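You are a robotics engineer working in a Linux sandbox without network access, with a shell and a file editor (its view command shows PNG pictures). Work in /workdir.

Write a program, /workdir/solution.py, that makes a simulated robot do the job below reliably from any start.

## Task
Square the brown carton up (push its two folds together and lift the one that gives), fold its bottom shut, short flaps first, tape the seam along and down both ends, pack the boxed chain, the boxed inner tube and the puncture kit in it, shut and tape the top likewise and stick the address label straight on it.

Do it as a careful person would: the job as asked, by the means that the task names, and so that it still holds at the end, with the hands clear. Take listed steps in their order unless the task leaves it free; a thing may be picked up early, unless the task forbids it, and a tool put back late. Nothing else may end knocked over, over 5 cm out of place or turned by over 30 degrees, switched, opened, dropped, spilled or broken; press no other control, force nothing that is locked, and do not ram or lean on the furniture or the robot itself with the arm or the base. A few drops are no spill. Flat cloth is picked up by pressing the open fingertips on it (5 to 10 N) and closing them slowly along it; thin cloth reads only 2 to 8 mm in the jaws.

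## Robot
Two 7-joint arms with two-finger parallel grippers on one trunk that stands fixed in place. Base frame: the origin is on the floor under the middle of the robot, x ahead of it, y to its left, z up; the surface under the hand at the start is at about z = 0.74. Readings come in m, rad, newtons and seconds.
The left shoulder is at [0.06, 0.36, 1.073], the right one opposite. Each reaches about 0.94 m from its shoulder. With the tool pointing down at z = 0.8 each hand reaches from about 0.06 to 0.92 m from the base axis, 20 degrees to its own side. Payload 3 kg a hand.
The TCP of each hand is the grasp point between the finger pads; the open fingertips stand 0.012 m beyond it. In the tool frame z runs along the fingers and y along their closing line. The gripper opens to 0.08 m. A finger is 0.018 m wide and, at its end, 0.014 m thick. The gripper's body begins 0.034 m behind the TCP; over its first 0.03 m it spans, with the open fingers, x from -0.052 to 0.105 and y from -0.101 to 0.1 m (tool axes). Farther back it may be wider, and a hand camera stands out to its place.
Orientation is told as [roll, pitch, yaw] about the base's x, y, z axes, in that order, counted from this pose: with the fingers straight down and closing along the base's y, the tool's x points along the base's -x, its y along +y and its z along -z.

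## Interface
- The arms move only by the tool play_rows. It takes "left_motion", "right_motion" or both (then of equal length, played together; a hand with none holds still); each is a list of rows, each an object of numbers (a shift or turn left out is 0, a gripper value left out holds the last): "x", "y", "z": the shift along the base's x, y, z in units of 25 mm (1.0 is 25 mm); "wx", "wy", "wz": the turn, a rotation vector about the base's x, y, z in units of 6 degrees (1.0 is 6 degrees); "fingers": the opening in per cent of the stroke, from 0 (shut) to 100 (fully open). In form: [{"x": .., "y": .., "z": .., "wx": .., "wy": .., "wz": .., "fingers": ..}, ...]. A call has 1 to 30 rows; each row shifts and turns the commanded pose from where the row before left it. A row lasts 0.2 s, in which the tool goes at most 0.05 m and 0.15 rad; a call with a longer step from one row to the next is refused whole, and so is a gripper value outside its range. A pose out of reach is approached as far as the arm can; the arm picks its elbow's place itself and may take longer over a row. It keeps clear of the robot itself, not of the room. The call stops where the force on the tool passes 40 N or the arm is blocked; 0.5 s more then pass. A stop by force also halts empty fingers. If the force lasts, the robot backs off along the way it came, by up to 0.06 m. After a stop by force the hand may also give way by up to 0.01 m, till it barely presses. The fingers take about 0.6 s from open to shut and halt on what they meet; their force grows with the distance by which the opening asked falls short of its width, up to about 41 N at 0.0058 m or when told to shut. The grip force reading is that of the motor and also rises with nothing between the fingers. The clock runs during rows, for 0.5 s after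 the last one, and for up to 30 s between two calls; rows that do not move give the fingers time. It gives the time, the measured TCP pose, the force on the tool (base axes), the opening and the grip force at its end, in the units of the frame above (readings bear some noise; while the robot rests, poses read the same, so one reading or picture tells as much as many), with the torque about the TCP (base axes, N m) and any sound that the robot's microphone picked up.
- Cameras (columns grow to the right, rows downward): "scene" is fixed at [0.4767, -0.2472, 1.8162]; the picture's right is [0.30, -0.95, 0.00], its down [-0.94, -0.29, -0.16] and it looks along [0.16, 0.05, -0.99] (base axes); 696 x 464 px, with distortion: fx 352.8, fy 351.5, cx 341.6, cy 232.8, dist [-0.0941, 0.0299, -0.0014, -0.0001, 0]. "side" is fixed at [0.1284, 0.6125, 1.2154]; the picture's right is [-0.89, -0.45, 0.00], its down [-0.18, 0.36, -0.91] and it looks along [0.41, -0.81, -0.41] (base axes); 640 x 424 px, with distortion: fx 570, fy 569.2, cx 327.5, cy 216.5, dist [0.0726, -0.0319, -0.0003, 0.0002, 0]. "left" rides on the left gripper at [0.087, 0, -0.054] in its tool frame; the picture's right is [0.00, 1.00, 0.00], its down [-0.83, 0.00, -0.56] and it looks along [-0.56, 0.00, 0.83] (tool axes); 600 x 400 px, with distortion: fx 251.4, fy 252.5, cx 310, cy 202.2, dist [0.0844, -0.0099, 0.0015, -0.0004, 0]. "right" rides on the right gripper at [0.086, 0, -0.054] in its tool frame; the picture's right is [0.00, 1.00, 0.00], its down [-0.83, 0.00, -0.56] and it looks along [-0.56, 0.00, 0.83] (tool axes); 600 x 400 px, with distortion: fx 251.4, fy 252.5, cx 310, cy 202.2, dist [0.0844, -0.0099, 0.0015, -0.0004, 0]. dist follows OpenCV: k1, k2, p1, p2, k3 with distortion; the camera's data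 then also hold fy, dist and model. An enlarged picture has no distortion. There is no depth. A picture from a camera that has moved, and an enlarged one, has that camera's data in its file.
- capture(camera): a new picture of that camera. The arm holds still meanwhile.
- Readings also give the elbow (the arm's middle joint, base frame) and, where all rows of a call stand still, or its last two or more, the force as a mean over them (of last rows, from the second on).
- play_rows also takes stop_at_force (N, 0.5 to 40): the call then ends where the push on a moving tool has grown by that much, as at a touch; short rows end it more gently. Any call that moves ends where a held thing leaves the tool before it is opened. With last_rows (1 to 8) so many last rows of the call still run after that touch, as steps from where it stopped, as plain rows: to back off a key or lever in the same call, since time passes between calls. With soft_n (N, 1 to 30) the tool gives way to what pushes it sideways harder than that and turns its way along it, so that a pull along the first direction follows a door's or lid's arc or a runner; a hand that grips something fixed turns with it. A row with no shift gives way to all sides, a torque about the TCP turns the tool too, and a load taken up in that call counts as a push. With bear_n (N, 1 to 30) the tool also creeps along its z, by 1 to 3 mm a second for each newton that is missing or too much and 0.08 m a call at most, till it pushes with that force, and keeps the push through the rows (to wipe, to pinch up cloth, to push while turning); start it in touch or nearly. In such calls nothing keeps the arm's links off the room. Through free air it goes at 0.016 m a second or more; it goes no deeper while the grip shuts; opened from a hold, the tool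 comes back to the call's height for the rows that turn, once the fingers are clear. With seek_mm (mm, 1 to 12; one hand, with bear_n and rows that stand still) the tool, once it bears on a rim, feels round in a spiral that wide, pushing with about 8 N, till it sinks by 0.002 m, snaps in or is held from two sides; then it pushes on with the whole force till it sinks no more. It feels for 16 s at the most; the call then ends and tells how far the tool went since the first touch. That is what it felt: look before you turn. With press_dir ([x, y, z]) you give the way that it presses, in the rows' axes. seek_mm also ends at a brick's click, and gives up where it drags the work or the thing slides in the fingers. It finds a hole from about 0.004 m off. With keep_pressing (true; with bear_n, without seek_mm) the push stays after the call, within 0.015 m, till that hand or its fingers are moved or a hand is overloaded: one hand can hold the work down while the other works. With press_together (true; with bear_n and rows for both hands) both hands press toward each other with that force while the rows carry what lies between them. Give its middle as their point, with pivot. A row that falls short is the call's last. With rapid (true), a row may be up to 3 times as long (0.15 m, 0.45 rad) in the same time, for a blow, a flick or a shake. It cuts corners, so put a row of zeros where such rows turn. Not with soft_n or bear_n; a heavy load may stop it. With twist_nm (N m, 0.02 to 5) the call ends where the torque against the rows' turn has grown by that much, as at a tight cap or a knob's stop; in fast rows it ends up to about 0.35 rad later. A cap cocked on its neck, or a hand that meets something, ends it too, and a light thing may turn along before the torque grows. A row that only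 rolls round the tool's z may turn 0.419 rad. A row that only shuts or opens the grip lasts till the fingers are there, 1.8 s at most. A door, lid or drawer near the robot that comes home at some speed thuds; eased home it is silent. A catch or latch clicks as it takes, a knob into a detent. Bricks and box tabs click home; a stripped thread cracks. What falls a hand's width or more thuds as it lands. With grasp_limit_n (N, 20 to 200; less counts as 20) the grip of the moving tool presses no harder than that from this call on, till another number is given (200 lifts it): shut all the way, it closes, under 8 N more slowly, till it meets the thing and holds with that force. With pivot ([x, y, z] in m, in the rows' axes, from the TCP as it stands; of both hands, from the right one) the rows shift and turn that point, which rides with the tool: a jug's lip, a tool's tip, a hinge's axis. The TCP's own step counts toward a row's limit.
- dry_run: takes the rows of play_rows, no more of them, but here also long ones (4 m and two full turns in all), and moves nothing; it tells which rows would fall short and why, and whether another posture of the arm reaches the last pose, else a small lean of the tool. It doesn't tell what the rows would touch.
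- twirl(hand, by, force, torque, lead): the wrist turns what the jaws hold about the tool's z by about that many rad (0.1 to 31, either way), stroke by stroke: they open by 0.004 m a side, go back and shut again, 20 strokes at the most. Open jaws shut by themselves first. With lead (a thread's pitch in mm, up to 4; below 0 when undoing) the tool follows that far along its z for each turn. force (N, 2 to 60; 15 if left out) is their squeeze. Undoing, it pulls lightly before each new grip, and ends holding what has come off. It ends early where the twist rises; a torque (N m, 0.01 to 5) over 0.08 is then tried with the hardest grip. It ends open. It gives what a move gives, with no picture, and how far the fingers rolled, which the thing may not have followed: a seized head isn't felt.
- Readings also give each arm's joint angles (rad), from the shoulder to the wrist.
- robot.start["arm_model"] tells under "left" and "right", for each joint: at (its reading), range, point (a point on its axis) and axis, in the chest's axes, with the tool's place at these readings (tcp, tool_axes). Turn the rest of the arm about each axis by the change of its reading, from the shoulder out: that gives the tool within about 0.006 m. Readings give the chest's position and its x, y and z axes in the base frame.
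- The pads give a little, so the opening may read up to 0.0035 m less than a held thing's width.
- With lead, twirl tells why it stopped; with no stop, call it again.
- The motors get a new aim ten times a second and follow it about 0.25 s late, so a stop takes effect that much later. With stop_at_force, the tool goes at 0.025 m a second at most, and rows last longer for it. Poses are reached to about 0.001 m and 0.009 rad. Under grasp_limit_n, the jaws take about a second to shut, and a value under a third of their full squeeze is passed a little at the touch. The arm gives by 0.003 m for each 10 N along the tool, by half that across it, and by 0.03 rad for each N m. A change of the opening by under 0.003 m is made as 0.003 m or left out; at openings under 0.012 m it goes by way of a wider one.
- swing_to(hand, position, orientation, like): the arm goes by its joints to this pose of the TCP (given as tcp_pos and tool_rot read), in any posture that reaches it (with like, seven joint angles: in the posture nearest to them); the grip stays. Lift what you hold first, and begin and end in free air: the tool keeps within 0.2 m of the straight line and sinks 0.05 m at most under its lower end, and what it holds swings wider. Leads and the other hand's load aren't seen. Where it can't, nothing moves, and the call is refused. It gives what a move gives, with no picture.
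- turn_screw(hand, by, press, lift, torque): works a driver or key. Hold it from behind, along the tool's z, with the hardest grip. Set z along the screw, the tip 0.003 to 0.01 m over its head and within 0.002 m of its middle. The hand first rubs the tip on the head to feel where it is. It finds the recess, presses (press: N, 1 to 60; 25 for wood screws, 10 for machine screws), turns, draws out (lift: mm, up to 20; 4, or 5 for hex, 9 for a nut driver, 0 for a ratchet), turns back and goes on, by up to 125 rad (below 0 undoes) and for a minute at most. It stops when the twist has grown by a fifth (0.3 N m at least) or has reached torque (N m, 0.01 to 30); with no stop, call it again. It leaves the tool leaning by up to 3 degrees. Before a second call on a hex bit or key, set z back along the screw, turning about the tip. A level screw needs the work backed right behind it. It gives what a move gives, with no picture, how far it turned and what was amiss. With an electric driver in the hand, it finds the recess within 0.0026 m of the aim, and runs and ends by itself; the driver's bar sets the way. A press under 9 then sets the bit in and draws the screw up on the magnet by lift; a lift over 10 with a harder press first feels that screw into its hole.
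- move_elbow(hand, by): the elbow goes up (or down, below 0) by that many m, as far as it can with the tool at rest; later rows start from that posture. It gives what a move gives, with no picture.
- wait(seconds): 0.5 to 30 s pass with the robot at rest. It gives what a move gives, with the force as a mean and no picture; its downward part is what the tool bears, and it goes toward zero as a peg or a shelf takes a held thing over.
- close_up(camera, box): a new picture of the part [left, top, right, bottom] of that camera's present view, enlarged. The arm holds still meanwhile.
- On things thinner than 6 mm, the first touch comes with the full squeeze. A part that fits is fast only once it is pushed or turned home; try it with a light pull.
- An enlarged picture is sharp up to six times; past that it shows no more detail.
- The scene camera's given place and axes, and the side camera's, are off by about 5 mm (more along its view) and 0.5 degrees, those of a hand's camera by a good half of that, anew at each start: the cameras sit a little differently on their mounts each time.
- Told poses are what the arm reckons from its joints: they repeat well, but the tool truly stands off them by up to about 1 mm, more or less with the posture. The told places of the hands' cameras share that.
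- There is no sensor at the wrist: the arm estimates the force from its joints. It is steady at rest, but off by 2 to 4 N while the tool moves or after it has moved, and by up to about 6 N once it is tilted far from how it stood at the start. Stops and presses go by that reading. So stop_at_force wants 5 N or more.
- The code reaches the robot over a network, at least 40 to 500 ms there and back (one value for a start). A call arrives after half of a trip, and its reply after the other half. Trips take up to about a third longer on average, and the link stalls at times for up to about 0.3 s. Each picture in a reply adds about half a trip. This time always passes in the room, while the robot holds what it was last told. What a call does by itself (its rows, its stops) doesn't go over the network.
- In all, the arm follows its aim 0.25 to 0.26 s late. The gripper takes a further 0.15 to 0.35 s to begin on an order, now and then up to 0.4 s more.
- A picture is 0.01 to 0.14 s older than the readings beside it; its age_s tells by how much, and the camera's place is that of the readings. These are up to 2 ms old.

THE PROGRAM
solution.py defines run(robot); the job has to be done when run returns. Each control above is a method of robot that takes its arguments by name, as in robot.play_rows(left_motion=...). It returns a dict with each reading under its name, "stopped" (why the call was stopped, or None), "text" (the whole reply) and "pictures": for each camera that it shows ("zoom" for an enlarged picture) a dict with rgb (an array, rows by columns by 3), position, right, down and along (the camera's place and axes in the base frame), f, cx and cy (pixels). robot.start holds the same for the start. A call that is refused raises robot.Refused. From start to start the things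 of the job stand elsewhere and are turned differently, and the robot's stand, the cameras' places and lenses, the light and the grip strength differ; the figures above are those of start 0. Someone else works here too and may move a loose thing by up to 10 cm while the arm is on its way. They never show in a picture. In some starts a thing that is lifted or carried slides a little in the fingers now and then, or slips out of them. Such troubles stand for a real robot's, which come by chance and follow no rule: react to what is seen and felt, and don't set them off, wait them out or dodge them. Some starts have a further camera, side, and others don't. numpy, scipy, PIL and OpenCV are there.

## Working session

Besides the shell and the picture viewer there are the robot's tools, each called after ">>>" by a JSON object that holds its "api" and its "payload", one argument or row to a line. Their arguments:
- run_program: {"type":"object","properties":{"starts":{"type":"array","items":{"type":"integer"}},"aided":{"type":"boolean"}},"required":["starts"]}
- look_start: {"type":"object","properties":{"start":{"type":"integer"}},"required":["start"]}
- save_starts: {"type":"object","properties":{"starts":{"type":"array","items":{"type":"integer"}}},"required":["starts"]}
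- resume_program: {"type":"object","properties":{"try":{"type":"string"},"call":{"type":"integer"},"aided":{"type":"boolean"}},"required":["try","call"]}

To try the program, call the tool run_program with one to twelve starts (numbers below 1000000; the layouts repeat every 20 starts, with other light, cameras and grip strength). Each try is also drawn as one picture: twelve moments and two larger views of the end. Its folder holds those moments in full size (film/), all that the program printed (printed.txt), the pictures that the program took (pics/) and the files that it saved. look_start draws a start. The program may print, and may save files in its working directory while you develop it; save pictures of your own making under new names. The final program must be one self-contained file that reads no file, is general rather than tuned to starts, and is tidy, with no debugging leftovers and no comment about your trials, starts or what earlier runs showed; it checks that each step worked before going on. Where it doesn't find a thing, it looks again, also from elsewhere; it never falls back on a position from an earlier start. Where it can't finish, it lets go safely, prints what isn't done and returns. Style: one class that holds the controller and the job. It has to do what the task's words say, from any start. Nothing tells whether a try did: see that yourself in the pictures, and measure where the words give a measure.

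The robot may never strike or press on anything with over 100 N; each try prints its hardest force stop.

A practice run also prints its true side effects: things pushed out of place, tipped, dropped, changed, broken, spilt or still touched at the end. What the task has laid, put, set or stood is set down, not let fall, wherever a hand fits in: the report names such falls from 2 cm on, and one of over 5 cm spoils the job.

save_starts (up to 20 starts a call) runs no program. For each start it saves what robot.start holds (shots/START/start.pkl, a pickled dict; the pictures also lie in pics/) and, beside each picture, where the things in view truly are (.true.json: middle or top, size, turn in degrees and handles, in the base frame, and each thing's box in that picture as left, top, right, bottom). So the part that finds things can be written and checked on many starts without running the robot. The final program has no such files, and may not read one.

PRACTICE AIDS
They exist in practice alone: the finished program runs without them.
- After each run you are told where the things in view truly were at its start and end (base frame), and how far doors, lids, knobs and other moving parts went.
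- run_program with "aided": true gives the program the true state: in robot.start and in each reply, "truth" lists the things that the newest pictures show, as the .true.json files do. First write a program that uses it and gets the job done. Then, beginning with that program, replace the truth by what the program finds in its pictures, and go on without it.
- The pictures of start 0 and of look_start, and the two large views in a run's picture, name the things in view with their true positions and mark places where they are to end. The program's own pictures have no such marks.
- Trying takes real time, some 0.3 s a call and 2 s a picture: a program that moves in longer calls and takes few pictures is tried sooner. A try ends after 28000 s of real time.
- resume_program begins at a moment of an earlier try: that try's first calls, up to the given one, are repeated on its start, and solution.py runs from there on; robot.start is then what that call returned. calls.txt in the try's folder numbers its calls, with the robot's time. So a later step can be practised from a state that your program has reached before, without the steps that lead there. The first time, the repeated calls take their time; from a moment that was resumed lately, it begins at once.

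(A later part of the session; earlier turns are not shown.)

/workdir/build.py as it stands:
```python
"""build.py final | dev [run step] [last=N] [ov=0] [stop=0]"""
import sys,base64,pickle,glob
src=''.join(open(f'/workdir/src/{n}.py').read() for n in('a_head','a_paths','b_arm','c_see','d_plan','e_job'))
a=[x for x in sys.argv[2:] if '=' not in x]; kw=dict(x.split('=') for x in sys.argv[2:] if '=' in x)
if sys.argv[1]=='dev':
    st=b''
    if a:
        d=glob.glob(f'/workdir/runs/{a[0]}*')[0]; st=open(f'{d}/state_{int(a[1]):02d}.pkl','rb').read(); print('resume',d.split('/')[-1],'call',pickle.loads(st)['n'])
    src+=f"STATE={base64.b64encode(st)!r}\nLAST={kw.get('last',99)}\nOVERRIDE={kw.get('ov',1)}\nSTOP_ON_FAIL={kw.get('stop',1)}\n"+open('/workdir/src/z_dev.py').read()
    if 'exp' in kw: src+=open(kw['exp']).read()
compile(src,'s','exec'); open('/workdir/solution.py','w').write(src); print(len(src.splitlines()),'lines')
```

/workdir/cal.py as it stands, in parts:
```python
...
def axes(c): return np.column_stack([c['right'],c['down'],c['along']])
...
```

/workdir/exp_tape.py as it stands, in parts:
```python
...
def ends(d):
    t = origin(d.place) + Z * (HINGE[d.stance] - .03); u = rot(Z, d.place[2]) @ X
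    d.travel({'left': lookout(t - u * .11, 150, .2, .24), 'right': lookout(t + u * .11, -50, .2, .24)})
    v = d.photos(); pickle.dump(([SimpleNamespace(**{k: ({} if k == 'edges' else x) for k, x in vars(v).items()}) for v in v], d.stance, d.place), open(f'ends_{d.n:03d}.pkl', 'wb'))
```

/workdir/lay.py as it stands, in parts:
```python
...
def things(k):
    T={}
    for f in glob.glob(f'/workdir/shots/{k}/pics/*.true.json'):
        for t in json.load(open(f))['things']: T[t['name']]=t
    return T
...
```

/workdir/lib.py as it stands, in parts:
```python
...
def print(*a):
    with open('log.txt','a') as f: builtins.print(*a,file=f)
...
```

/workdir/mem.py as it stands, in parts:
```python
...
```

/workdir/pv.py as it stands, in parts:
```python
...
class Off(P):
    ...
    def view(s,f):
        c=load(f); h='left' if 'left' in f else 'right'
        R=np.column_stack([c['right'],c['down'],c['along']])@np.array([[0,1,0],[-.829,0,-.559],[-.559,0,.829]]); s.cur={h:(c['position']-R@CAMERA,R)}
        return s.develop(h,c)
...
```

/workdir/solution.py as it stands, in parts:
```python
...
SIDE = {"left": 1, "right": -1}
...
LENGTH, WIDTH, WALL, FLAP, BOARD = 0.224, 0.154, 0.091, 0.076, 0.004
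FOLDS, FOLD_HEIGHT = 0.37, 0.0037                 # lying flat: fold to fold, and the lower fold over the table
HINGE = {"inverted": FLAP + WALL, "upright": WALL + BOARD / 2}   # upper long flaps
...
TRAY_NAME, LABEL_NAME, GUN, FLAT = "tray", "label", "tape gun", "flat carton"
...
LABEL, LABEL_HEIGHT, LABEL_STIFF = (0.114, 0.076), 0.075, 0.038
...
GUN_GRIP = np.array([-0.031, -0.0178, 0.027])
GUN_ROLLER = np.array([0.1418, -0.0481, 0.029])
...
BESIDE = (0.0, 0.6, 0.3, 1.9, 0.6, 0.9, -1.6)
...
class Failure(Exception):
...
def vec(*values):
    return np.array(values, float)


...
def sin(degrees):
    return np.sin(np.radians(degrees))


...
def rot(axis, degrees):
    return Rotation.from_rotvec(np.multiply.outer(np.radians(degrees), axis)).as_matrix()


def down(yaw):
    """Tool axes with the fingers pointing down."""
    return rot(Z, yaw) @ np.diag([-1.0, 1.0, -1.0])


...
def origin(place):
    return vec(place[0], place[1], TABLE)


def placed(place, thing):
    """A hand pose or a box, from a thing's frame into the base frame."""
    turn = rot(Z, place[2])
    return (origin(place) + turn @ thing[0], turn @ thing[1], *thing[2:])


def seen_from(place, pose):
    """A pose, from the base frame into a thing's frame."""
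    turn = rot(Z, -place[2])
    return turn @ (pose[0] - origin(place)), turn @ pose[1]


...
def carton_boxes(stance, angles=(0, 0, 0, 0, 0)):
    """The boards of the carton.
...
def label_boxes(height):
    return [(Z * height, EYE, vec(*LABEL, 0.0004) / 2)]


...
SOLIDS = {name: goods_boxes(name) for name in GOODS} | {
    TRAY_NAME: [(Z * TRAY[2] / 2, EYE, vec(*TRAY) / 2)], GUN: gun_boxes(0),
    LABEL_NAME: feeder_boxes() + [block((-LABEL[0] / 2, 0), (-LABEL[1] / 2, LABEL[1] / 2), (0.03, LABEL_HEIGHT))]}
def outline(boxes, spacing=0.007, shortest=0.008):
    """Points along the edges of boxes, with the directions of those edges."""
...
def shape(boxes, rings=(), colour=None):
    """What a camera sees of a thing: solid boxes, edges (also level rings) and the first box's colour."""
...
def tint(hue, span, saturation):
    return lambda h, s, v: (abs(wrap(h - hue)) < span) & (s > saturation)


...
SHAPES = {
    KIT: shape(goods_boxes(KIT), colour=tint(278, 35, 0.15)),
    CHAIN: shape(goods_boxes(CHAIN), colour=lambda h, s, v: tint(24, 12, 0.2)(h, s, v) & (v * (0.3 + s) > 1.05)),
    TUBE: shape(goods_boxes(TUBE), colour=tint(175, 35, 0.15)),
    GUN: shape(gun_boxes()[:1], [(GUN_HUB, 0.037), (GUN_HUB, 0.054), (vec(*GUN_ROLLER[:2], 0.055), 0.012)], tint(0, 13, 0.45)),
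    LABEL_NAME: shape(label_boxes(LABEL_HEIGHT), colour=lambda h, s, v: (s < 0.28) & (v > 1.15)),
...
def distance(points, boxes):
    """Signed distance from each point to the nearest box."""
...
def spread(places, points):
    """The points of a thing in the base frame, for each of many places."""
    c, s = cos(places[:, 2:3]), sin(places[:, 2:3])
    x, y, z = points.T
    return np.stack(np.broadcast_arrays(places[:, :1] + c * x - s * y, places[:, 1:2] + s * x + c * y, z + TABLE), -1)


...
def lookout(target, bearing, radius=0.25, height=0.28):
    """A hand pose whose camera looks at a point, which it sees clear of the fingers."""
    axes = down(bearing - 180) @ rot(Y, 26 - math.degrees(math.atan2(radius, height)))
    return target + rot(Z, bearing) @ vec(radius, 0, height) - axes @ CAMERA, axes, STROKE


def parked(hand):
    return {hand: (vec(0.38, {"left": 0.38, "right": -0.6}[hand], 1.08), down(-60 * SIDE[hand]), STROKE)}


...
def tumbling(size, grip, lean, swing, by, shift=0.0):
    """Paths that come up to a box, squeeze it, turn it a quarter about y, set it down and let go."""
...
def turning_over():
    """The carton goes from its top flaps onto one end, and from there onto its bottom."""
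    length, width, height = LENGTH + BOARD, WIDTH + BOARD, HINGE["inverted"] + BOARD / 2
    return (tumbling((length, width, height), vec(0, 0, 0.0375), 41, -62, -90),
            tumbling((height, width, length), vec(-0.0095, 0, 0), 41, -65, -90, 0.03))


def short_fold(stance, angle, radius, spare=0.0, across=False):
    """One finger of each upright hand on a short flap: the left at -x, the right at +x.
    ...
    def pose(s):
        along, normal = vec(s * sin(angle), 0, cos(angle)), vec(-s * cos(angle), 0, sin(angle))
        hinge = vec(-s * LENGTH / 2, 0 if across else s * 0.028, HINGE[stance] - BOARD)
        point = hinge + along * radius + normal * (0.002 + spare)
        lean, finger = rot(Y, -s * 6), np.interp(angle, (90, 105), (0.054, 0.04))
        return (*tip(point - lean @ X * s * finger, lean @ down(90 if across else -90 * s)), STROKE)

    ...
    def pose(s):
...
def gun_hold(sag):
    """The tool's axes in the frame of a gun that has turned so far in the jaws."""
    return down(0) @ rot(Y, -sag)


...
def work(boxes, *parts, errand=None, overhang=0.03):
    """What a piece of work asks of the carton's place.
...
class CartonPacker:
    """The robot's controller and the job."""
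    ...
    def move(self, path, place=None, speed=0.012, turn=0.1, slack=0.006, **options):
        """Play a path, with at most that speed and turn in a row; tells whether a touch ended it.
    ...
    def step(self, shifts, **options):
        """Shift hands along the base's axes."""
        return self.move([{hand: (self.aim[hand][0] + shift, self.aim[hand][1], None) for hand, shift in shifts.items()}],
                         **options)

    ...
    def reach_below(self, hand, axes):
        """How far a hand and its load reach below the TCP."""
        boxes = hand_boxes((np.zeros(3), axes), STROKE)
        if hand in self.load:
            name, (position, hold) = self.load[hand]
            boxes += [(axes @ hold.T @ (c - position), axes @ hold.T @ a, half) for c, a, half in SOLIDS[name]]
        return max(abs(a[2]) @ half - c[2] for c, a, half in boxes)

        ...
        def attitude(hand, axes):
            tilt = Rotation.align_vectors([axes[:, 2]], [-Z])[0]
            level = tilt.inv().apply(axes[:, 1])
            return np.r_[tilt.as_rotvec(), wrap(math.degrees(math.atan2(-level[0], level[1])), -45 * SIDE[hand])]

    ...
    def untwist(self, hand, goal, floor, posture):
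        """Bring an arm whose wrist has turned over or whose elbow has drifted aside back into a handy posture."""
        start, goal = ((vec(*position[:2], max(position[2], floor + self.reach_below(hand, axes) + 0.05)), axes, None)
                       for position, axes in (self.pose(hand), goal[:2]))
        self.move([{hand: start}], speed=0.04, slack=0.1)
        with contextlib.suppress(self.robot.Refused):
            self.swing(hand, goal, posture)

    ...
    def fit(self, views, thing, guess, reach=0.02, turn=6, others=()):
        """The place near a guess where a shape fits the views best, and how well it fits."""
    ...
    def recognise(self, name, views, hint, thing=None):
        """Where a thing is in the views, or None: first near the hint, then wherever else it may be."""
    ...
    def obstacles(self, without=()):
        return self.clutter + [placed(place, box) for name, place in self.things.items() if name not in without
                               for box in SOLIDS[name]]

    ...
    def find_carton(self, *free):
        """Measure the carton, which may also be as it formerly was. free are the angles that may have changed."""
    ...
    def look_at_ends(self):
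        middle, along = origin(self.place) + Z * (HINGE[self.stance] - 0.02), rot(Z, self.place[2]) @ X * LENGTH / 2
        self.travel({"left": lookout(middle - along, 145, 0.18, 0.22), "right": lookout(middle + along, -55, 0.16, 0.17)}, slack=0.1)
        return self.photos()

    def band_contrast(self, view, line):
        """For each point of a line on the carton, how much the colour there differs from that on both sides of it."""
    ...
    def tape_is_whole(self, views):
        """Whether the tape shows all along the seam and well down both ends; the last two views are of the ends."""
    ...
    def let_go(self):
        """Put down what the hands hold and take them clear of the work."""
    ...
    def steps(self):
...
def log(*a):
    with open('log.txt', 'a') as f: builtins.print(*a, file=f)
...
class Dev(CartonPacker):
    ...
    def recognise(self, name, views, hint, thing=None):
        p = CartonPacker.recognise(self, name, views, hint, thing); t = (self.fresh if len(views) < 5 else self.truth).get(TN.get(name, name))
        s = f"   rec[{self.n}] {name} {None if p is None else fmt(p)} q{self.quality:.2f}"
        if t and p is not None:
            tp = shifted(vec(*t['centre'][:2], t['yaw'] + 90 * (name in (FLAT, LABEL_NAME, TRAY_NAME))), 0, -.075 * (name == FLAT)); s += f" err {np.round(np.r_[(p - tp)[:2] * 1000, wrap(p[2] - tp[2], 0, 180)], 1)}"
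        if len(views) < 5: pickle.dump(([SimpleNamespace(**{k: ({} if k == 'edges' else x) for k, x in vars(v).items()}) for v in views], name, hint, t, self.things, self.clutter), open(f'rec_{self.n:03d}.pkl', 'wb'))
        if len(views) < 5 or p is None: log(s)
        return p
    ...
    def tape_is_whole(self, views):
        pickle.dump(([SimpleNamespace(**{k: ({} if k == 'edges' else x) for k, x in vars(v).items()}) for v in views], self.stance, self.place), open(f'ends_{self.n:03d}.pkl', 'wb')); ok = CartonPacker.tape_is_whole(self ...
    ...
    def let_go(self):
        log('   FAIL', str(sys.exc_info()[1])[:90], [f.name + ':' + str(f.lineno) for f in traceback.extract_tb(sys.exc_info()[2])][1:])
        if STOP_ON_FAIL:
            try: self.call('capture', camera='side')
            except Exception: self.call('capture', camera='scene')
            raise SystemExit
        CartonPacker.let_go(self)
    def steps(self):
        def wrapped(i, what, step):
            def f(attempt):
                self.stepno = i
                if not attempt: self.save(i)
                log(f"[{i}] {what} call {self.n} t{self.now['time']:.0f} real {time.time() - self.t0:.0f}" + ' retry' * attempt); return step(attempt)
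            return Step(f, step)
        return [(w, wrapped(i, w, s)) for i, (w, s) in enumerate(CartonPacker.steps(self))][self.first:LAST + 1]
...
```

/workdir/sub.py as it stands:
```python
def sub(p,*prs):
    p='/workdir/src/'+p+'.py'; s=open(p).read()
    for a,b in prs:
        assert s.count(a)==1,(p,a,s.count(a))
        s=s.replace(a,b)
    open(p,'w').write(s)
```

>>> {"api": "resume_program", "payload": {
  "try": "062_start9",
  "call": 265,
  "aided": true
}}

```text
start 9: the program ran to its end; ended at 912 s after 123 calls; force stops 0; side effects: none; picture: runs/069_start9/film.png
truly, at the start (base frame, m): brown carton middle [0.471, -0.064, 0.742], turned -90.0 degrees; boxed chain middle [0.463, 0.204, 0.757], turned 2.0 degrees; brown carton inside top [0.431, -0.064, 0.818], turned -90.0 degrees; boxed inner tube middle [0.461, 0.284, 0.766], turned 2.0 degrees; puncture kit middle [0.466, 0.124, 0.756], turned 2.0 degrees; address label middle [0.669, -0.331, 0.815], turned -116.0 degrees; folded orange t-shirt middle [0.71, 0.307, 0.771], turned -89.0 degrees; label feeder middle [0.693, -0.343, 0.777], turned -116.0 degrees; folded orange t-shirt middle [0.718, 0.312, 0.75], turned -91.0 degrees; brown carton back top flap middle [0.554, -0.214, 0.751], turned to 0.0 degrees (shut 90.0, open 0.0); brown carton right top flap middle [0.55, -0.249, 0.744], turned to -0.0 degrees (shut 90.0, open 0.0); order tray middle [0.463, 0.204, 0.747], turned -88.0 degrees; brown carton back wall middle [0.47, -0.214, 0.751], turned to 178.0 degrees (shut 90.0, open 0.0); brown carton right wall middle [0.47, -0.249, 0.744], turned to 2.0 degrees (shut 90.0, open 0.0); brown carton back bottom flap middle [0.386, -0.213, 0.751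], turned to 0.0 degrees (shut 90.0, open 0.0); brown carton right bottom flap middle [0.39, -0.248, 0.744], turned to -0.0 degrees (shut 90.0, open 0.0)
truly, at the end (base frame, m): brown carton middle [0.639, -0.054, 0.787], turned -25.0 degrees; address label middle [0.669, -0.331, 0.815], turned -116.0 degrees; red tape gun middle [0.403, -0.52, 0.769], turned -98.0 degrees; brown carton left top flap middle [0.542, -0.092, 0.829], turned to 90.0 degrees (shut 90.0, open 0.0); brown carton left wall middle [0.507, -0.077, 0.787], turned to 88.3 degrees (shut 90.0, open 0.0); brown carton front top flap middle [0.623, -0.089, 0.833], turned to 90.3 degrees (shut 90.0, open 0.0); brown carton back top flap middle [0.594, -0.16, 0.833], turned to 90.2 degrees (shut 90.0, open 0.0); brown carton back wall middle [0.578, -0.195, 0.787], turned to 91.7 degrees (shut 90.0, open 0.0); brown carton right top flap middle [0.675, -0.157, 0.829], turned to 90.0 degrees (shut 90.0, open 0.0); brown carton back bottom flap middle [0.594, -0.16, 0.742], turned to 90.0 degrees (shut 90.0, open 0.0); order tray middle [0.463, 0.204, 0.747], turned -88.0 degrees; label feeder middle [0.693, -0.343, 0.777], turned -116.0 degrees; folded blue shorts middle [0.711, -0.61, 0.764], turned -89.0 degrees; brown carton right wall middle [0.71, -0.172, 0.787], turned to 88.3 degrees (shut 90.0, open 0.0); folded blue shorts middle [0.717, -0.604, 0.748], turned -91.0 degrees
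truly, parts that move: brown carton back top flap turns from 90 (shut) to 0 (open) degrees: 0 at the start, 0 to 90.3 on the way, 90.2 at the end; brown carton right top flap turns from 90 (shut) to 0 (open) degrees: -0 at the start, -0 to 90 on the way, 90 at the end; brown carton back wall turns from 90 (shut) to 0 (open) degrees: 178 at the start, 91.7 to 178 on the way, 91.7 at the end; brown carton right wall turns from 90 (shut) to 0 (open) degrees: 2 at the start, 2 to 88.3 on the way, 88.3 at the end; brown carton back bottom flap turns from 90 (shut) to 0 (open) degrees: 0 at the start, 0 to 90 on the way, 90 at the end; brown carton right bottom flap turns from 90 (shut) to 0 (open) degrees: -0 at the start, -0 to 89.7 on the way, 89.7 at the end; brown carton front top flap turns from 90 (shut) to 0 (open) degrees: 36.8 at the start, 36.8 to 90.3 on the way, 90.3 at the end; brown carton left top flap turns from 90 (shut) to 0 (open) degrees: 87.6 at the start, 87.6 to 90 on the way, 90 at the end
The carton is packed, taped and labelled.
```

```bash
cd /workdir && grep -v "^   gun\|^   lag" runs/069_start9/log.txt | cut -c1-220; grep -n "put_down\|run_tape" runs/069_start9/trace.txt | cut -c1-170 | sed -n '1,8p;28,60p'
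```

```text
[15] tape the top call 265 t670 real 0
   room 1.00 
   rec[272] tape gun (0.403,-0.517,-98.7) q0.53 err [ 0.1 -1.  -0.7]
   rec[274] tape gun (0.404,-0.516,-98.2) q0.52 err [ 0.8 -0.3 -0.2]
   ~moved red tape gun [0.402, -0.516, 0.808] y-99.0 -> [0.379, -0.495, 0.769] y-97.0 t0 call 278
   stop call 278 travel: stopped in row 7 (right hand): the held thing left the tool; the commanded pose is now the measured one
   FAIL stopped in row 7 (right hand): the held thing left the tool; the commanded pose is now the ['__call__:1715', 'f:1828', 'tape:1489', 'run_tape:1447', 'travel:651', 'move:592']
   see[286] upright r0.018 (0.614,-0.127,-25.6) [86 90 38 38  0] q0.28 dguess [-4  1  0] | err [ 3.3 -0.6 -0.6] true [88. 88. 37. 37. -2.] 5s
[15] tape the top call 286 t709 real 51 retry
   see[290] upright r0.018 (0.613,-0.127,-25.0) [86 90 38 38  0] q0.29 dguess [-1  0  1] | err [ 2.  -0.6 -0. ] true [88. 88. 37. 37. -2.] 1s
   tape False seam 0.01 [0.03 0.03 0.   0.05 0.01 0.25]
   rec[299] tape gun (0.379,-0.496,-97.5) q0.45 err [ 0.  -0.6 -0.5]
   room 1.00 
   rec[306] tape gun (0.379,-0.496,-98.0) q0.52 err [ 0.  -0.6 -1. ]
   rec[308] tape gun (0.380,-0.496,-97.5) q0.47 err [ 0.7 -0.6 -0.5]
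   ~moved red tape gun [0.38, -0.496, 0.808] y-98.0 -> [0.387, -0.416, 0.769] y-74.0 t0 call 312
   stop call 312 travel: stopped in row 10 (right hand): the held thing left the tool; the commanded pose is now the measured one
   FAIL stopped in row 10 (right hand): the held thing left the tool; the commanded pose is now th ['__call__:1715', 'f:1828', 'tape:1489', 'run_tape:1447', 'travel:651', 'move:592']
   see[320] upright r0.018 (0.606,-0.123,-26.2) [84 86 40 41  0] q0.29 dguess [-7  3 -1] | err [-0.1  0.8 -1.2] true [88. 88. 37. 37. -2.] 5s
[15] tape the top call 320 t772 real 125 retry retry
   see[324] upright r0.018 (0.610,-0.124,-25.9) [84 86 40 41  0] q0.29 dguess [ 4 -1  0] | err [ 3.5 -0.3 -0.9] true [88. 88. 37. 37. -2.] 1s
   tape False seam 0.03 [0.01 0.02 0.05 0.03 0.04 0.47]
   rec[333] tape gun (0.387,-0.416,-74.0) q0.54 err [0.2 0.  0. ]
   room 1.00 
   rec[340] tape gun (0.387,-0.416,-74.2) q0.54 err [ 0.2  0.  -0.2]
   rec[342] tape gun (0.388,-0.415,-73.7) q0.51 err [0.9 0.7 0.3]
   sag [2.2 0.5] true 90 grip 33.5
   sag [1.2 0.4] true 88 grip 33.4
   swing 377 left -> [-0.1  0.   0.7  2.1  0.2  0.8 -0.6]
   see[380] upright r0.018 (0.611,-0.125,-25.5) [90 90 90 90  0] q0.26 dguess [ 1 -1  0] | err [ 2.9 -0.5 -0.5] true [90. 90. 90. 90. -2.] 2s
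      former upright (0.613,-0.126,-26.3) q0.20
   tape True seam 0.63 [0.74 0.83 0.78 0.78 0.72 0.77]
[16] put the tape gun back call 384 t903 real 337
   rec[388] tape gun (0.403,-0.520,-98.9) q0.53 err [ 0.1 -0.1 -0.9]
END call 388 t912 real 346
1:266 t674/3 play_rows travel run_tape l p[ 0.567 -0.103  0.95 ] F[-1.8, 1.8, 1.8] g0.0798 q[ 0.58  0.42  0.14  2.   -0.68  0.28  0.86] r p[ 0.381 -0.6    1.08 ] F[-0.4, 
2:267 t675/4 play_rows travel run_tape l p[ 0.567 -0.103  0.93 ] F[-2.1, 1.5, 2.6] g0.0798 q[ 0.61  0.45  0.1   1.99 -0.72  0.24  0.9 ] r p[ 0.38 -0.6   1.08] F[-0.1, -0.
3:268 t678/8 play_rows run_tape tape l p[ 0.567 -0.104  0.85 ] F[-1.7, -0.1, 13.0] g0.0614 q[ 0.74  0.62 -0.07  1.94 -0.86  0.11  1.08] bB90 bT90 bW92 fT90 lB90 lT90 lW88
13:278 t695/35 play_rows travel run_tape r p[ 0.432 -0.452  0.915] F[-2.2, 0.0, -0.1] g0.0 q[-0.94 -0.26  0.71  2.76  0.59  0.63  1.02] bB90 bT86 bW92 fT86 lT90 lW88 rB90
35:300 t734/71 play_rows travel run_tape l p[ 0.559 -0.102  0.95 ] F[-1.6, 1.7, 1.1] g0.08 q[ 0.85  0.39 -0.13  2.04 -0.45  0.22  0.72] r p[ 0.38 -0.6   1.08] F[0.9, -0.4
36:301 t735/71 play_rows travel run_tape l p[ 0.56  -0.102  0.93 ] F[0.0, 2.0, 2.3] g0.08 q[ 0.86  0.44 -0.15  2.04 -0.48  0.18  0.75] r p[ 0.38 -0.6   1.08] F[0.0, -1.0,
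37:302 t738/74 play_rows run_tape tape l p[ 0.561 -0.102  0.85 ] F[0.7, 2.2, 12.9] g0.0616 q[ 0.94  0.62 -0.26  2.   -0.52  0.03  0.85] bB90 bT89 bW92 fT89 lT90 lW88 rB90
47:312 t757/104 play_rows travel run_tape r p[ 0.462 -0.402  0.95 ] F[-2.1, 0.4, -0.8] g0.0 q[-0.64 -0.27  0.46  2.7   0.75  0.74  1.01] bB90 bT85 bW92 fT86 lT90 lW88 rB9
99:364 t866/284 play_rows run_tape tape r p[ 0.404 -0.022  1.049] F[-2.9, 0.7, -4.9] g0.0218 q[ 0.02 -0.35  0.63  2.83  2.61  1.14  0.03] bB90 bT90 bW92 fT90 lT90 lW88 rB
100:365 t868/289 play_rows run_tape tape l p[0.694 0.057 0.98 ] F[-1.6, -0.7, 1.5] g0.08 q[-0.5   1.06  1.18  1.45 -0.26  1.16 -1.52] bB90 bT90 bW92 fT90 lT90 lW88 rB90 r
101:366 t872/295 play_rows travel run_tape r p[ 0.406 -0.022  1.049] F[0.9, 0.4, -4.0] g0.0218 q[-0.54 -0.52  1.21  2.29  0.54  1.11  2.07] bB90 bT90 bW92 fT90 lT90 lW88 
102:367 t873/296 play_rows travel run_tape r p[ 0.406 -0.022  1.048] F[0.0, 0.1, -4.0] g0.0218 q[-0.54 -0.52  1.21  2.29  0.54  1.11  2.07] bB90 bT90 bW92 fT90 lT90 lW88 
103:368 t877/302 play_rows travel put_down r p[ 0.39  -0.481  0.962] F[0.1, 1.1, -5.6] g0.0218 q[-0.89 -0.5   0.6   2.81  0.38  0.8   1.08] bB90 bT90 bW92 fT90 lT90 lW88 
104:369 t880/307 play_rows travel put_down r p[ 0.391 -0.481  0.797] F[-0.9, 0.1, -4.3] g0.0218 q[-0.93  0.18  0.46  2.83 -0.49  0.17  1.71] bB90 bT90 bW92 fT90 lT90 lW88
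105:370 t881/309 play_rows put_down run_tape r p[ 0.39  -0.481  0.78 ] F[-0.4, -0.8, -3.4] g0.0218 q[-0.83  0.25  0.32  2.8  -0.64  0.13  1.83] bB90 bT90 fT90 lT90 lW88 r
106:371 t882/312 play_rows put_down run_tape r p[ 0.391 -0.482  0.767] F[-1.6, 0.1, -1.6] g0.0218 q[-0.69  0.3   0.18  2.77 -0.72  0.09  1.9 ] bB90 bT90 fT90 lT90 lW88 rB
107:372 t885/315 play_rows put_down run_tape r p[ 0.39  -0.481  0.766] F[0.3, 0.2, 1.5] g0.0419 q[-0.71  0.3   0.19  2.78 -0.7   0.09  1.88] bB90 bT90 fT90 lT90 lW88 rB90
108:373 t886/316 play_rows step put_down r p[ 0.391 -0.481  0.825] F[-1.0, -0.9, -1.5] g0.0419 q[-1.05  0.04  0.67  2.87 -0.12  0.24  1.44] bB90 bT90 bW92 fT90 lT90 lW88 
```

```bash
cd /workdir && python3 - <<'E'
from sub import sub
sub('e_job',('''        """Do a step; after a failure, take the hands clear, look again and try anew."""
        for attempt in range(3):
            try:
                return step(attempt)
            except (Failure, self.robot.Refused):
                self.let_go()
                if attempt == 2:
                    raise
''','''        """Do a step; after a failure, take the hands clear, look again and try anew, twice with more effort."""
        for attempt in range(ATTEMPTS):
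            try:
                return step(min(attempt, 2))
            except (Failure, self.robot.Refused):
                self.let_go()
                if attempt == ATTEMPTS - 1:
                    raise
'''),
("        self.quality = sag, misfit\n",""),
('''        return self.tape_is_whole(self.find_carton() + self.look_at_ends())
''','''        """Whether the tape shows all along the seam and well down both ends."""
        return self.tape_contrast(self.find_carton() + self.look_at_ends()).min() > 0.15
'''),
('''    def tape_is_whole(self, views):
        """Whether the tape shows all along the seam and well down both ends; the last two views are of the ends."""
''','''    def tape_contrast(self, views):
        """How plainly the tape shows at points of the seam and the ends; the last two views are of the ends."""
'''),
('''        contrast = np.concatenate([np.max([self.band_contrast(view, seam) for view in views], axis=0), *tails])
        self.contrast = contrast
        return contrast.min() > 0.15
''','''        return np.concatenate([np.max([self.band_contrast(view, seam) for view in views], axis=0), *tails])
'''))
sub('c_see',("        self.quality = quality\n",""))
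sub('a_head',("LABEL, LABEL_HEIGHT, LABEL_STIFF = (0.114, 0.076), 0.075, 0.038","LABEL, LABEL_HEIGHT = (0.114, 0.076), 0.075"),
("ROW_UNITS = np.repeat([0.025, math.radians(6)], 3)\n","ROW_UNITS = np.repeat([0.025, math.radians(6)], 3)\nATTEMPTS = 5                                      # at each step of the job\n"))
sub('z_dev',("        p = CartonPacker.recognise(self, name, views, hint, thing); t =","        self.quality = 0; p = CartonPacker.recognise(self, name, views, hint); t ="),
("    def recognise(self, name, views, hint, thing=None):\n","    quality = 0\n    def fit(self, *a, **k):\n        r = CartonPacker.fit(self, *a, **k); self.quality = max(self.quality, r[1]); return r\n    def recognise(self, name, views, hint):\n"),
("log('   sag', np.round(self.quality, 1),","log('   sag', round(h, 1),"),
("    def tape_is_whole(self, views):","    def tape_contrast(self, views):"),
("ok = CartonPacker.tape_is_whole(self, views); log('   tape', ok, f'seam {self.contrast[:20].min():.2f}', np.round(self.contrast[20:], 2)); return ok","c = CartonPacker.tape_contrast(self, views); log('   tape', c.min() > .15, f'seam {c[:20].min():.2f}', np.round(c[20:], 2)); return c"))
sub('c_see',("    def recognise(self, name, views, hint, thing=None):","    def recognise(self, name, views, hint):"),("        thing = thing or SHAPES[name]\n        others = self.obstacles(without=(name, TRAY_NAME))\n","        thing, others = SHAPES[name], self.obstacles(without=(name, TRAY_NAME))\n"))
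E
python3 build.py final; awk 'length>120{c++} END{print c}' solution.py; python3 -c "import pyflakes" 2>&1; python3 -c "import black" 2>&1; python3 -c "import pycodestyle" 2>&1; for f in src/[a-e]*.py; do awk -v f=$f 'length>120{print f":"NR": "$0}' $f; done
```

```text
1697 lines
32
Traceback (most recent call last):
  File "<string>", line 1, in <module>
    import pyflakes
ModuleNotFoundError: No module named 'pyflakes'
Traceback (most recent call last):
  File "<string>", line 1, in <module>
    import black
ModuleNotFoundError: No module named 'black'
Traceback (most recent call last):
  File "<string>", line 1, in <module>
    import pycodestyle
ModuleNotFoundError: No module named 'pycodestyle'
src/a_head.py:176:     for start, end, band, z in ((slit, fold, WALL / 2 - BOARD, (BOARD, 0.0105)), (-fold, slit, WALL / 2, (BOARD, 0.0125)),
src/a_head.py:260:     GUN: shape(gun_boxes()[:1], [(GUN_HUB, 0.037), (GUN_HUB, 0.054), (vec(*GUN_ROLLER[:2], 0.055), 0.012)], tint(0, 13, 0.45)),
src/a_paths.py:71:     return tumbling((2 * FLAP + WALL - 0.002, LENGTH + BOARD, WIDTH + BOARD), vec(0, 0.035 * sin(skew), 0.035), 45, swing, 90)
src/a_paths.py:122:     return ([{hand: (position - axes[:, 2] * back + Z * up, axes, opening)} for back, up in ((0.05, 0.06), (0.05, 0), (0, 0))]
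src/a_paths.py:146:         return {"right": (roller + axes @ (GUN_GRIP - GUN_ROLLER - X * slide), rot(Y, roll) @ axes @ gun_hold(sag), None)}
src/a_paths.py:161:         descent=path((0.003 - wall, -0.011, -66), (0.001 - wall, 0.0012 * back - 0.011, -66, back), (0.001 - wall, end, -66, back)),
src/a_paths.py:162:         cut=path(*((-wall - gap, end, pitch, back) for gap, pitch in ((0, -54), (0.001, -42), (0.003, -36), (0.005, -30), (0.007, -24)))),
src/a_paths.py:215:     wrists = [[key[hand][0] - 0.25 * key[hand][1][:, 2] for hand in SIDE] for path, _ in parts for key in path if len(key) > 1]
src/a_paths.py:216:     return SimpleNamespace(parts=parts, wrists=np.reshape(wrists, (-1, 2, 3)), low=points[points[:, 2] < 0.1], carton=outline(boxes, 0.015)[0],
src/b_arm.py:26:                 self.things[name] = vec(*(self.pose(hand)[0] - turn @ position)[:2], math.degrees(math.atan2(*turn[1::-1, 0])))
src/b_arm.py:46:             length = max(max(np.linalg.norm(step[:3]) / speed, np.linalg.norm(step[3:]) / turn) for step in steps.values())
src/b_arm.py:53:                 aim = aim | {hand: (aim[hand][0] + step[:3] / count, Rotation.from_rotvec(step[3:] / count).as_matrix() @ aim[hand][1])
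src/b_arm.py:67:             reply = self.call("play_rows", **{hand + "_motion": [row[hand] for _, row, _ in some] for hand in some[0][1]}, **options)
src/b_arm.py:71:             self.aim = self.aim | {hand: self.pose(hand) for hand in row if reply["stopped"] or hand in short or "bear_n" in options}
src/b_arm.py:91:         return self.move([{hand: (self.aim[hand][0] + shift, self.aim[hand][1], None) for hand, shift in shifts.items()}],
src/b_arm.py:125:         ends = {hand: (np.r_[self.aim[hand][0], attitude(hand, self.aim[hand][1])], np.r_[goal[0], attitude(hand, goal[1])])
src/b_arm.py:138:                 self.untwist(hand, path[-1][hand], floor + 0.1 * (hand in self.load), (0, 0.3, 0.2, joints[3], 0, 0.8, -0.8))
src/c_see.py:57:             window = np.ix_(*(np.arange(used[0], used[-1] + 1) for used in map(np.flatnonzero, (seen.any(1), seen.any(0)))))
src/c_see.py:126:             view.edges[0] = np.rint(255 * crisp / (crisp + floor) * (strengths / (peak + 1e-6)) ** 2 * view.valid).astype(np.uint8)
src/c_see.py:228:         return vec(*place[:2], wrap(place[2], -90) if name == GUN else wrap(place[2], 0, 180)) if quality >= 0.85 * enough else None
src/d_plan.py:112:         return work(carton_boxes("inverted"), *(([key for path in flip for key in path][::2], BESIDE) for flip in turning_over()))
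src/d_plan.py:136:         return work(carton_boxes("upright"), ([short_fold("upright", 0, 0.1, 0.012), short_fold("upright", 135, 0.036)], BESIDE),
src/e_job.py:79:         for spot in ((0.60, 0.29, 1.15, 0, 34), (0.64, 0.36, 1.10, 80, 34), (0.73, 0.29, 1.12, 150, 15), (0.56, 0.36, 1.05, 90, 0)):
src/e_job.py:209:         if distance(spread(self.place[None], SHAPES[FLAT].points), [placed(self.things[GUN], b) for b in SOLIDS[GUN]]).min() < 0.04:
src/e_job.py:223:         left, right = ((p + axes @ vec(-0.009, 0, 0.012))[1] for p, axes in (seen_from(self.place, self.pose(hand)) for hand in SIDE))
src/e_job.py:242:         arc = [(0, 0.05), (15, 0.05), (30, 0.05), (45, 0.04), (60, 0.04), (75, 0.032), (90, 0.032), (105, 0.032), (120, 0.032),
src/e_job.py:267:         self.set_long_flaps([(0, 0.055), (15, 0.055), (30, 0.052), (45, 0.052), (60, 0.05), (75, 0.05), (85, 0.05), (92, 0.05)])
src/e_job.py:443:         self.travel({"left": lookout(middle - along, 145, 0.18, 0.22), "right": lookout(middle + along, -55, 0.16, 0.17)}, slack=0.1)
src/e_job.py:541:         self.travel({"right": lookout(origin(self.things[LABEL_NAME]) + Z * LABEL_HEIGHT, 200, 0.08, 0.22)} | parked("left"),
src/e_job.py:555:         self.move([{"right": (position + shift, axes, None)} for shift in (vec(-0.015, 0, 0.001), vec(-0.04, 0, 0.003))], self.place, 0.005)
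src/e_job.py:561:         views, thing = self.find_carton(), shape(label_boxes(HINGE["upright"] + BOARD / 2), colour=SHAPES[LABEL_NAME].colour)
src/e_job.py:572:         dabs = [{"right": (vec(x, 0, top + z), down(0), 0.03)} for x in (0.04, 0, -0.04) for z in (0.022, 0.0095, 0.0095, 0.022)]
```

```bash
cd /workdir && cp -r src /tmp/src_bak1 && python3 - <<'E'
from sub import sub
sub('a_head',
('''    for start, end, band, z in ((slit, fold, WALL / 2 - BOARD, (BOARD, 0.0105)), (-fold, slit, WALL / 2, (BOARD, 0.0125)),
                                (-slit, fold, WALL / 2, (0, BOARD)), (-fold, -slit, WALL / 2 - BOARD, (0, BOARD))):
''','''    for start, end, band, z in ((slit, fold, WALL / 2 - BOARD, (BOARD, 0.0105)),
                                (-fold, slit, WALL / 2, (BOARD, 0.0125)),
                                (-slit, fold, WALL / 2, (0, BOARD)),
                                (-fold, -slit, WALL / 2 - BOARD, (0, BOARD))):
'''),
('''(vec(*GUN_ROLLER[:2], 0.055), 0.012)], tint(0, 13, 0.45)),''','''(vec(*GUN_ROLLER[:2], 0.055), 0.012)],
               colour=tint(0, 13, 0.45)),'''),
('''def wrap(degrees, middle=0.0, period=360.0):''','''def bearing_of(v):
    return math.degrees(math.atan2(v[1], v[0]))


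def wrap(degrees, middle=0.0, period=360.0):'''))
sub('a_paths',
('''    return tumbling((2 * FLAP + WALL - 0.002, LENGTH + BOARD, WIDTH + BOARD), vec(0, 0.035 * sin(skew), 0.035), 45, swing, 90)
''','''    size = 2 * FLAP + WALL - 0.002, LENGTH + BOARD, WIDTH + BOARD
    return tumbling(size, vec(0, 0.035 * sin(skew), 0.035), 45, swing, 90)
'''),
('''    return ([{hand: (position - axes[:, 2] * back + Z * up, axes, opening)} for back, up in ((0.05, 0.06), (0.05, 0), (0, 0))]
''','''    return ([{hand: (position - axes[:, 2] * back + Z * up, axes, opening)}
             for back, up in ((0.05, 0.06), (0.05, 0), (0, 0))]
'''),
('''        return {"right": (roller + axes @ (GUN_GRIP - GUN_ROLLER - X * slide), rot(Y, roll) @ axes @ gun_hold(sag), None)}
''','''        grip = roller + axes @ (GUN_GRIP - GUN_ROLLER - X * slide)
        return {"right": (grip, rot(Y, roll) @ axes @ gun_hold(sag), None)}
'''),
('''(0.001 - wall, 0.0012 * back - 0.011, -66, back), (0.001 - wall, end, -66, back)),''','''(0.001 - wall, 0.0012 * back - 0.011, -66, back),
                     (0.001 - wall, end, -66, back)),'''),
('''        cut=path(*((-wall - gap, end, pitch, back) for gap, pitch in ((0, -54),''','''        cut=path(*((-wall - gap, end, pitch, back)
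                   for gap, pitch in ((0, -54),'''),
('''    wrists = [[key[hand][0] - 0.25 * key[hand][1][:, 2] for hand in SIDE] for path, _ in parts for key in path if len(key) > 1]
    return SimpleNamespace(parts=parts, wrists=np.reshape(wrists, (-1, 2, 3)), low=points[points[:, 2] < 0.1], carton=outline(boxes, 0.015)[0],
                           visitors=visitors, overhang=overhang)
''','''    wrists = [[key[hand][0] - 0.25 * key[hand][1][:, 2] for hand in SIDE]
              for path, _ in parts for key in path if len(key) > 1]
    return SimpleNamespace(parts=parts, wrists=np.reshape(wrists, (-1, 2, 3)), low=points[points[:, 2] < 0.1],
                           carton=outline(boxes, 0.015)[0], visitors=visitors, overhang=overhang)
'''))
sub('b_arm',
('''                self.things[name] = vec(*(self.pose(hand)[0] - turn @ position)[:2], math.degrees(math.atan2(*turn[1::-1, 0])))
''','''                self.things[name] = vec(*(self.pose(hand)[0] - turn @ position)[:2], bearing_of(turn @ X))
'''),
('''            length = max(max(np.linalg.norm(step[:3]) / speed, np.linalg.norm(step[3:]) / turn) for step in steps.values())
''','''            length = max(max(np.linalg.norm(s[:3]) / speed, np.linalg.norm(s[3:]) / turn) for s in steps.values())
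'''),
('''                aim = aim | {hand: (aim[hand][0] + step[:3] / count, Rotation.from_rotvec(step[3:] / count).as_matrix() @ aim[hand][1])
''','''                aim = aim | {hand: (aim[hand][0] + step[:3] / count,
                                    Rotation.from_rotvec(step[3:] / count).as_matrix() @ aim[hand][1])
'''),
('''            reply = self.call("play_rows", **{hand + "_motion": [row[hand] for _, row, _ in some] for hand in some[0][1]}, **options)
''','''            motions = {hand + "_motion": [row[hand] for _, row, _ in some] for hand in some[0][1]}
            reply = self.call("play_rows", **motions, **options)
'''),
('''            self.aim = self.aim | {hand: self.pose(hand) for hand in row if reply["stopped"] or hand in short or "bear_n" in options}
''','''            astray = row if reply["stopped"] or "bear_n" in options else short
            self.aim = self.aim | {hand: self.pose(hand) for hand in astray}
'''),
('''        return self.move([{hand: (self.aim[hand][0] + shift, self.aim[hand][1], None) for hand, shift in shifts.items()}],
                         **options)
''','''        key = {hand: (self.aim[hand][0] + shift, self.aim[hand][1], None) for hand, shift in shifts.items()}
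        return self.move([key], **options)
'''),
('''        def attitude(hand, axes):
            tilt = Rotation.align_vectors([axes[:, 2]], [-Z])[0]
            level = tilt.inv().apply(axes[:, 1])
            return np.r_[tilt.as_rotvec(), wrap(math.degrees(math.atan2(-level[0], level[1])), -45 * SIDE[hand])]
''','''        def coordinates(hand, position, axes):
            tilt = Rotation.align_vectors([axes[:, 2]], [-Z])[0]
            yaw = bearing_of(tilt.inv().apply(axes[:, 1])) - 90
            return np.r_[position, tilt.as_rotvec(), wrap(yaw, -45 * SIDE[hand])]
'''),
('''        ends = {hand: (np.r_[self.aim[hand][0], attitude(hand, self.aim[hand][1])], np.r_[goal[0], attitude(hand, goal[1])])
                for hand, goal in key.items()}
''','''        ends = {hand: (coordinates(hand, *self.aim[hand]), coordinates(hand, *goal[:2])) for hand, goal in key.items()}
'''),
('''                self.untwist(hand, path[-1][hand], floor + 0.1 * (hand in self.load), (0, 0.3, 0.2, joints[3], 0, 0.8, -0.8))
''','''                self.untwist(hand, path[-1][hand], floor, (0, 0.3, 0.2, joints[3], 0, 0.8, -0.8))
'''),
('''        start, goal = ((vec(*position[:2], max(position[2], floor + self.reach_below(hand, axes) + 0.05)), axes, None)
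''','''        floor += 0.15 if hand in self.load else 0.05
        start, goal = ((vec(*position[:2], max(position[2], floor + self.reach_below(hand, axes))), axes, None)
'''))
sub('c_see',
('''            window = np.ix_(*(np.arange(used[0], used[-1] + 1) for used in map(np.flatnonzero, (seen.any(1), seen.any(0)))))
''','''            window = tuple(slice(used.min(), used.max() + 1) for used in np.nonzero(seen))
'''),
('''            points, rgb, seen = points[window], rgb[window], seen[window]
''','''            points, rgb, seen = points[window], rgb[window].copy(), seen[window]
'''),
('''            view.edges[0] = np.rint(255 * crisp / (crisp + floor) * (strengths / (peak + 1e-6)) ** 2 * view.valid).astype(np.uint8)
''','''            plain = crisp / (crisp + floor) * (strengths / (peak + 1e-6)) ** 2 * view.valid
            view.edges[0] = np.rint(255 * plain).astype(np.uint8)
'''),
('''        return vec(*place[:2], wrap(place[2], -90) if name == GUN else wrap(place[2], 0, 180)) if quality >= 0.85 * enough else None
''','''        if quality < 0.85 * enough:
            return None
        return vec(*place[:2], wrap(place[2], -90) if name == GUN else wrap(place[2], 0, 180))
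'''))
sub('d_plan',
('''        return work(carton_boxes("inverted"), *(([key for path in flip for key in path][::2], BESIDE) for flip in turning_over()))
''','''        return work(carton_boxes("inverted"),
                    *(([key for path in flip for key in path][::2], BESIDE) for flip in turning_over()))
'''),
('''        return work(carton_boxes("upright"), ([short_fold("upright", 0, 0.1, 0.012), short_fold("upright", 135, 0.036)], BESIDE),
''','''        return work(carton_boxes("upright"),
                    ([short_fold("upright", 0, 0.1, 0.012), short_fold("upright", 135, 0.036)], BESIDE),
'''))
sub('e_job',
('''(0.64, 0.36, 1.10, 80, 34), (0.73, 0.29, 1.12, 150, 15), (0.56, 0.36, 1.05, 90, 0)):''','''(0.64, 0.36, 1.10, 80, 34),
                     (0.73, 0.29, 1.12, 150, 15), (0.56, 0.36, 1.05, 90, 0)):'''),
('''        fold = FOLDS / 2
        if distance(spread(self.place[None], SHAPES[FLAT].points), [placed(self.things[GUN], b) for b in SOLIDS[GUN]]).min() < 0.04:
''','''        fold, gun = FOLDS / 2, [placed(self.things[GUN], box) for box in SOLIDS[GUN]]
        if distance(spread(self.place[None], SHAPES[FLAT].points), gun).min() < 0.04:
'''),
('''        left, right = ((p + axes @ vec(-0.009, 0, 0.012))[1] for p, axes in (seen_from(self.place, self.pose(hand)) for hand in SIDE))
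''','''        poses = (seen_from(self.place, self.pose(hand)) for hand in SIDE)
        left, right = ((position + axes @ vec(-0.009, 0, 0.012))[1] for position, axes in poses)
'''),
('''        arc = [(0, 0.05), (15, 0.05), (30, 0.05), (45, 0.04), (60, 0.04), (75, 0.032), (90, 0.032), (105, 0.032), (120, 0.032),
               (135, 0.036)]''','''        arc = [(0, 0.05), (15, 0.05), (30, 0.05), (45, 0.04), (60, 0.04), (75, 0.032), (90, 0.032), (105, 0.032),
               (120, 0.032), (135, 0.036)]'''),
('''(60, 0.05), (75, 0.05), (85, 0.05), (92, 0.05)])''','''(60, 0.05), (75, 0.05), (85, 0.05),
                             (92, 0.05)])'''),
('''        self.travel({"left": lookout(middle - along, 145, 0.18, 0.22), "right": lookout(middle + along, -55, 0.16, 0.17)}, slack=0.1)
''','''        self.travel({"left": lookout(middle - along, 145, 0.18, 0.22),
                     "right": lookout(middle + along, -55, 0.16, 0.17)}, slack=0.1)
'''),
('''        self.travel({"right": lookout(origin(self.things[LABEL_NAME]) + Z * LABEL_HEIGHT, 200, 0.08, 0.22)} | parked("left"),
                    ceiling=0.13, slack=0.1)
''','''        target = origin(self.things[LABEL_NAME]) + Z * LABEL_HEIGHT
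        self.travel({"right": lookout(target, 200, 0.08, 0.22)} | parked("left"), ceiling=0.13, slack=0.1)
'''),
('''for shift in (vec(-0.015, 0, 0.001), vec(-0.04, 0, 0.003))], self.place, 0.005)''','''for shift in ((-0.015, 0, 0.001), (-0.04, 0, 0.003))],
                  self.place, 0.005)'''),
('''        views, thing = self.find_carton(), shape(label_boxes(HINGE["upright"] + BOARD / 2), colour=SHAPES[LABEL_NAME].colour)
''','''        views = self.find_carton()
        thing = shape(label_boxes(HINGE["upright"] + BOARD / 2), colour=SHAPES[LABEL_NAME].colour)
'''),
('''        dabs = [{"right": (vec(x, 0, top + z), down(0), 0.03)} for x in (0.04, 0, -0.04) for z in (0.022, 0.0095, 0.0095, 0.022)]
''','''        dabs = [{"right": (vec(x, 0, top + z), down(0), 0.03)}
                for x in (0.04, 0, -0.04) for z in (0.022, 0.0095, 0.0095, 0.022)]
'''))
E
python3 build.py final; awk 'length>120{print NR": "$0}' solution.py; cat off.py mem.py | head -60; python3 - <<'E'
import ast,re
s=open('/workdir/solution.py').read(); t=ast.parse(s)
names=set()
for n in ast.walk(t):
    if isinstance(n,(ast.FunctionDef,ast.ClassDef)): names.add(n.name)
    if isinstance(n,ast.Name) and isinstance(n.ctx,ast.Store) and n.id.isupper(): names.add(n.id)
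print([n for n in names if len(re.findall(r'\b'+n+r'\b',s))<2])
for f in ast.walk(t):
    if isinstance(f,ast.FunctionDef):
        st={n.id for n in ast.walk(f) if isinstance(n,ast.Name) and isinstance(n.ctx,ast.Store)}|{a.arg for a in f.args.args}
        ld={n.id for n in ast.walk(f) if isinstance(n,ast.Name) and isinstance(n.ctx,ast.Load)}
        if st-ld-{'_'}: print(f.name, st-ld-{'_'})
E
```

```text
1725 lines
import pickle,glob,sys,time
exec(''.join(open(f'/workdir/src/{n}.py').read() for n in('a_head','a_paths','b_arm','c_see','d_plan','e_job')))
P=CartonPacker.__new__(CartonPacker)
np.set_printoptions(precision=1,suppress=True,linewidth=200)
import sys,json,resource,os
exec(open('/workdir/off.py').read())
from PIL import Image
d=sys.argv[1]
vars(P).update(pickle.load(open(f'{d}/state_00.pkl','rb')))
files=sorted(glob.glob(f'{d}/pics/*_left.png')+glob.glob(f'{d}/pics/*_right.png')); files=[f for f in files if '/000_' not in f]
def travel(key,*a,**k):
    for h,(p,ax,g) in key.items():
        P.now[h+'_tcp_pos']=p; P.now[h+'_tool_rot']=Rotation.from_matrix(ax@down(0).T).as_euler('xyz')
def call(c,camera):
    f=files.pop(0); assert camera in f; j=json.load(open(f[:-3]+'json')); j['rgb']=np.array(Image.open(f).convert('RGB')); return {'pictures':{camera:j}}
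P.travel=travel; P.call=call
rss('start')
for m in ('calibrate','read_table','recognise'):
    def w(*a,f=getattr(P,m),m=m,**k):
        r=f(*a,**k); rss(m+' '+(f'{a[0]} {np.round(r*(1000,1000,1),1)}' if m=='recognise' else '')); return r
    setattr(P,m,w)
P.survey(0); rss('survey')
print(P.best_place([P.squaring_ways()])*(1000,1000,1)); rss('plan1')
P.stance='upright'; print(P.best_place([P.splaying_job(),*P.packing_jobs()])*(1000,1000,1)); rss('plan2')
['__init__']
stand_up {'attempt'}
fold_short_flaps {'attempt'}
fold_long_bottom_flaps {'attempt'}
fold_long_top_flaps {'attempt'}
return_gun {'attempt'}
turn_onto_end {'attempt'}
turn_upright {'attempt'}
splay {'attempt'}
```

```bash
cd /workdir && python3 mem.py runs/062_start0 2>&1 | tail -14; python3 build.py dev ov=0 stop=0
```

```text
calibrate  277 MB peak 182 now 5.0s
read_table  277 MB peak 201 now 5.2s
recognise puncture kit [499.   28.8  -4. ] 277 MB peak 259 now 9.7s
recognise boxed inner tube [508.9 188.9  -3.5] 277 MB peak 259 now 10.8s
recognise boxed chain [503.9 108.9  -3.7] 277 MB peak 259 now 10.9s
recognise tray [512.2 110.7  -3.4] 277 MB peak 259 now 11.7s
recognise tape gun [ 460.4 -559.8  -87.9] 297 MB peak 261 now 14.7s
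recognise label [ 718.5 -410.5   14. ] 297 MB peak 261 now 15.8s
recognise flat carton [ 497.  -256.   -10.4] 297 MB peak 272 now 24.8s
survey 297 MB peak 209 now 24.8s
[ 460. -246.   -4.]
plan1 297 MB peak 212 now 29.2s
[ 670. -190.  -24.]
plan2 297 MB peak 212 now 57.8s
1869 lines
```

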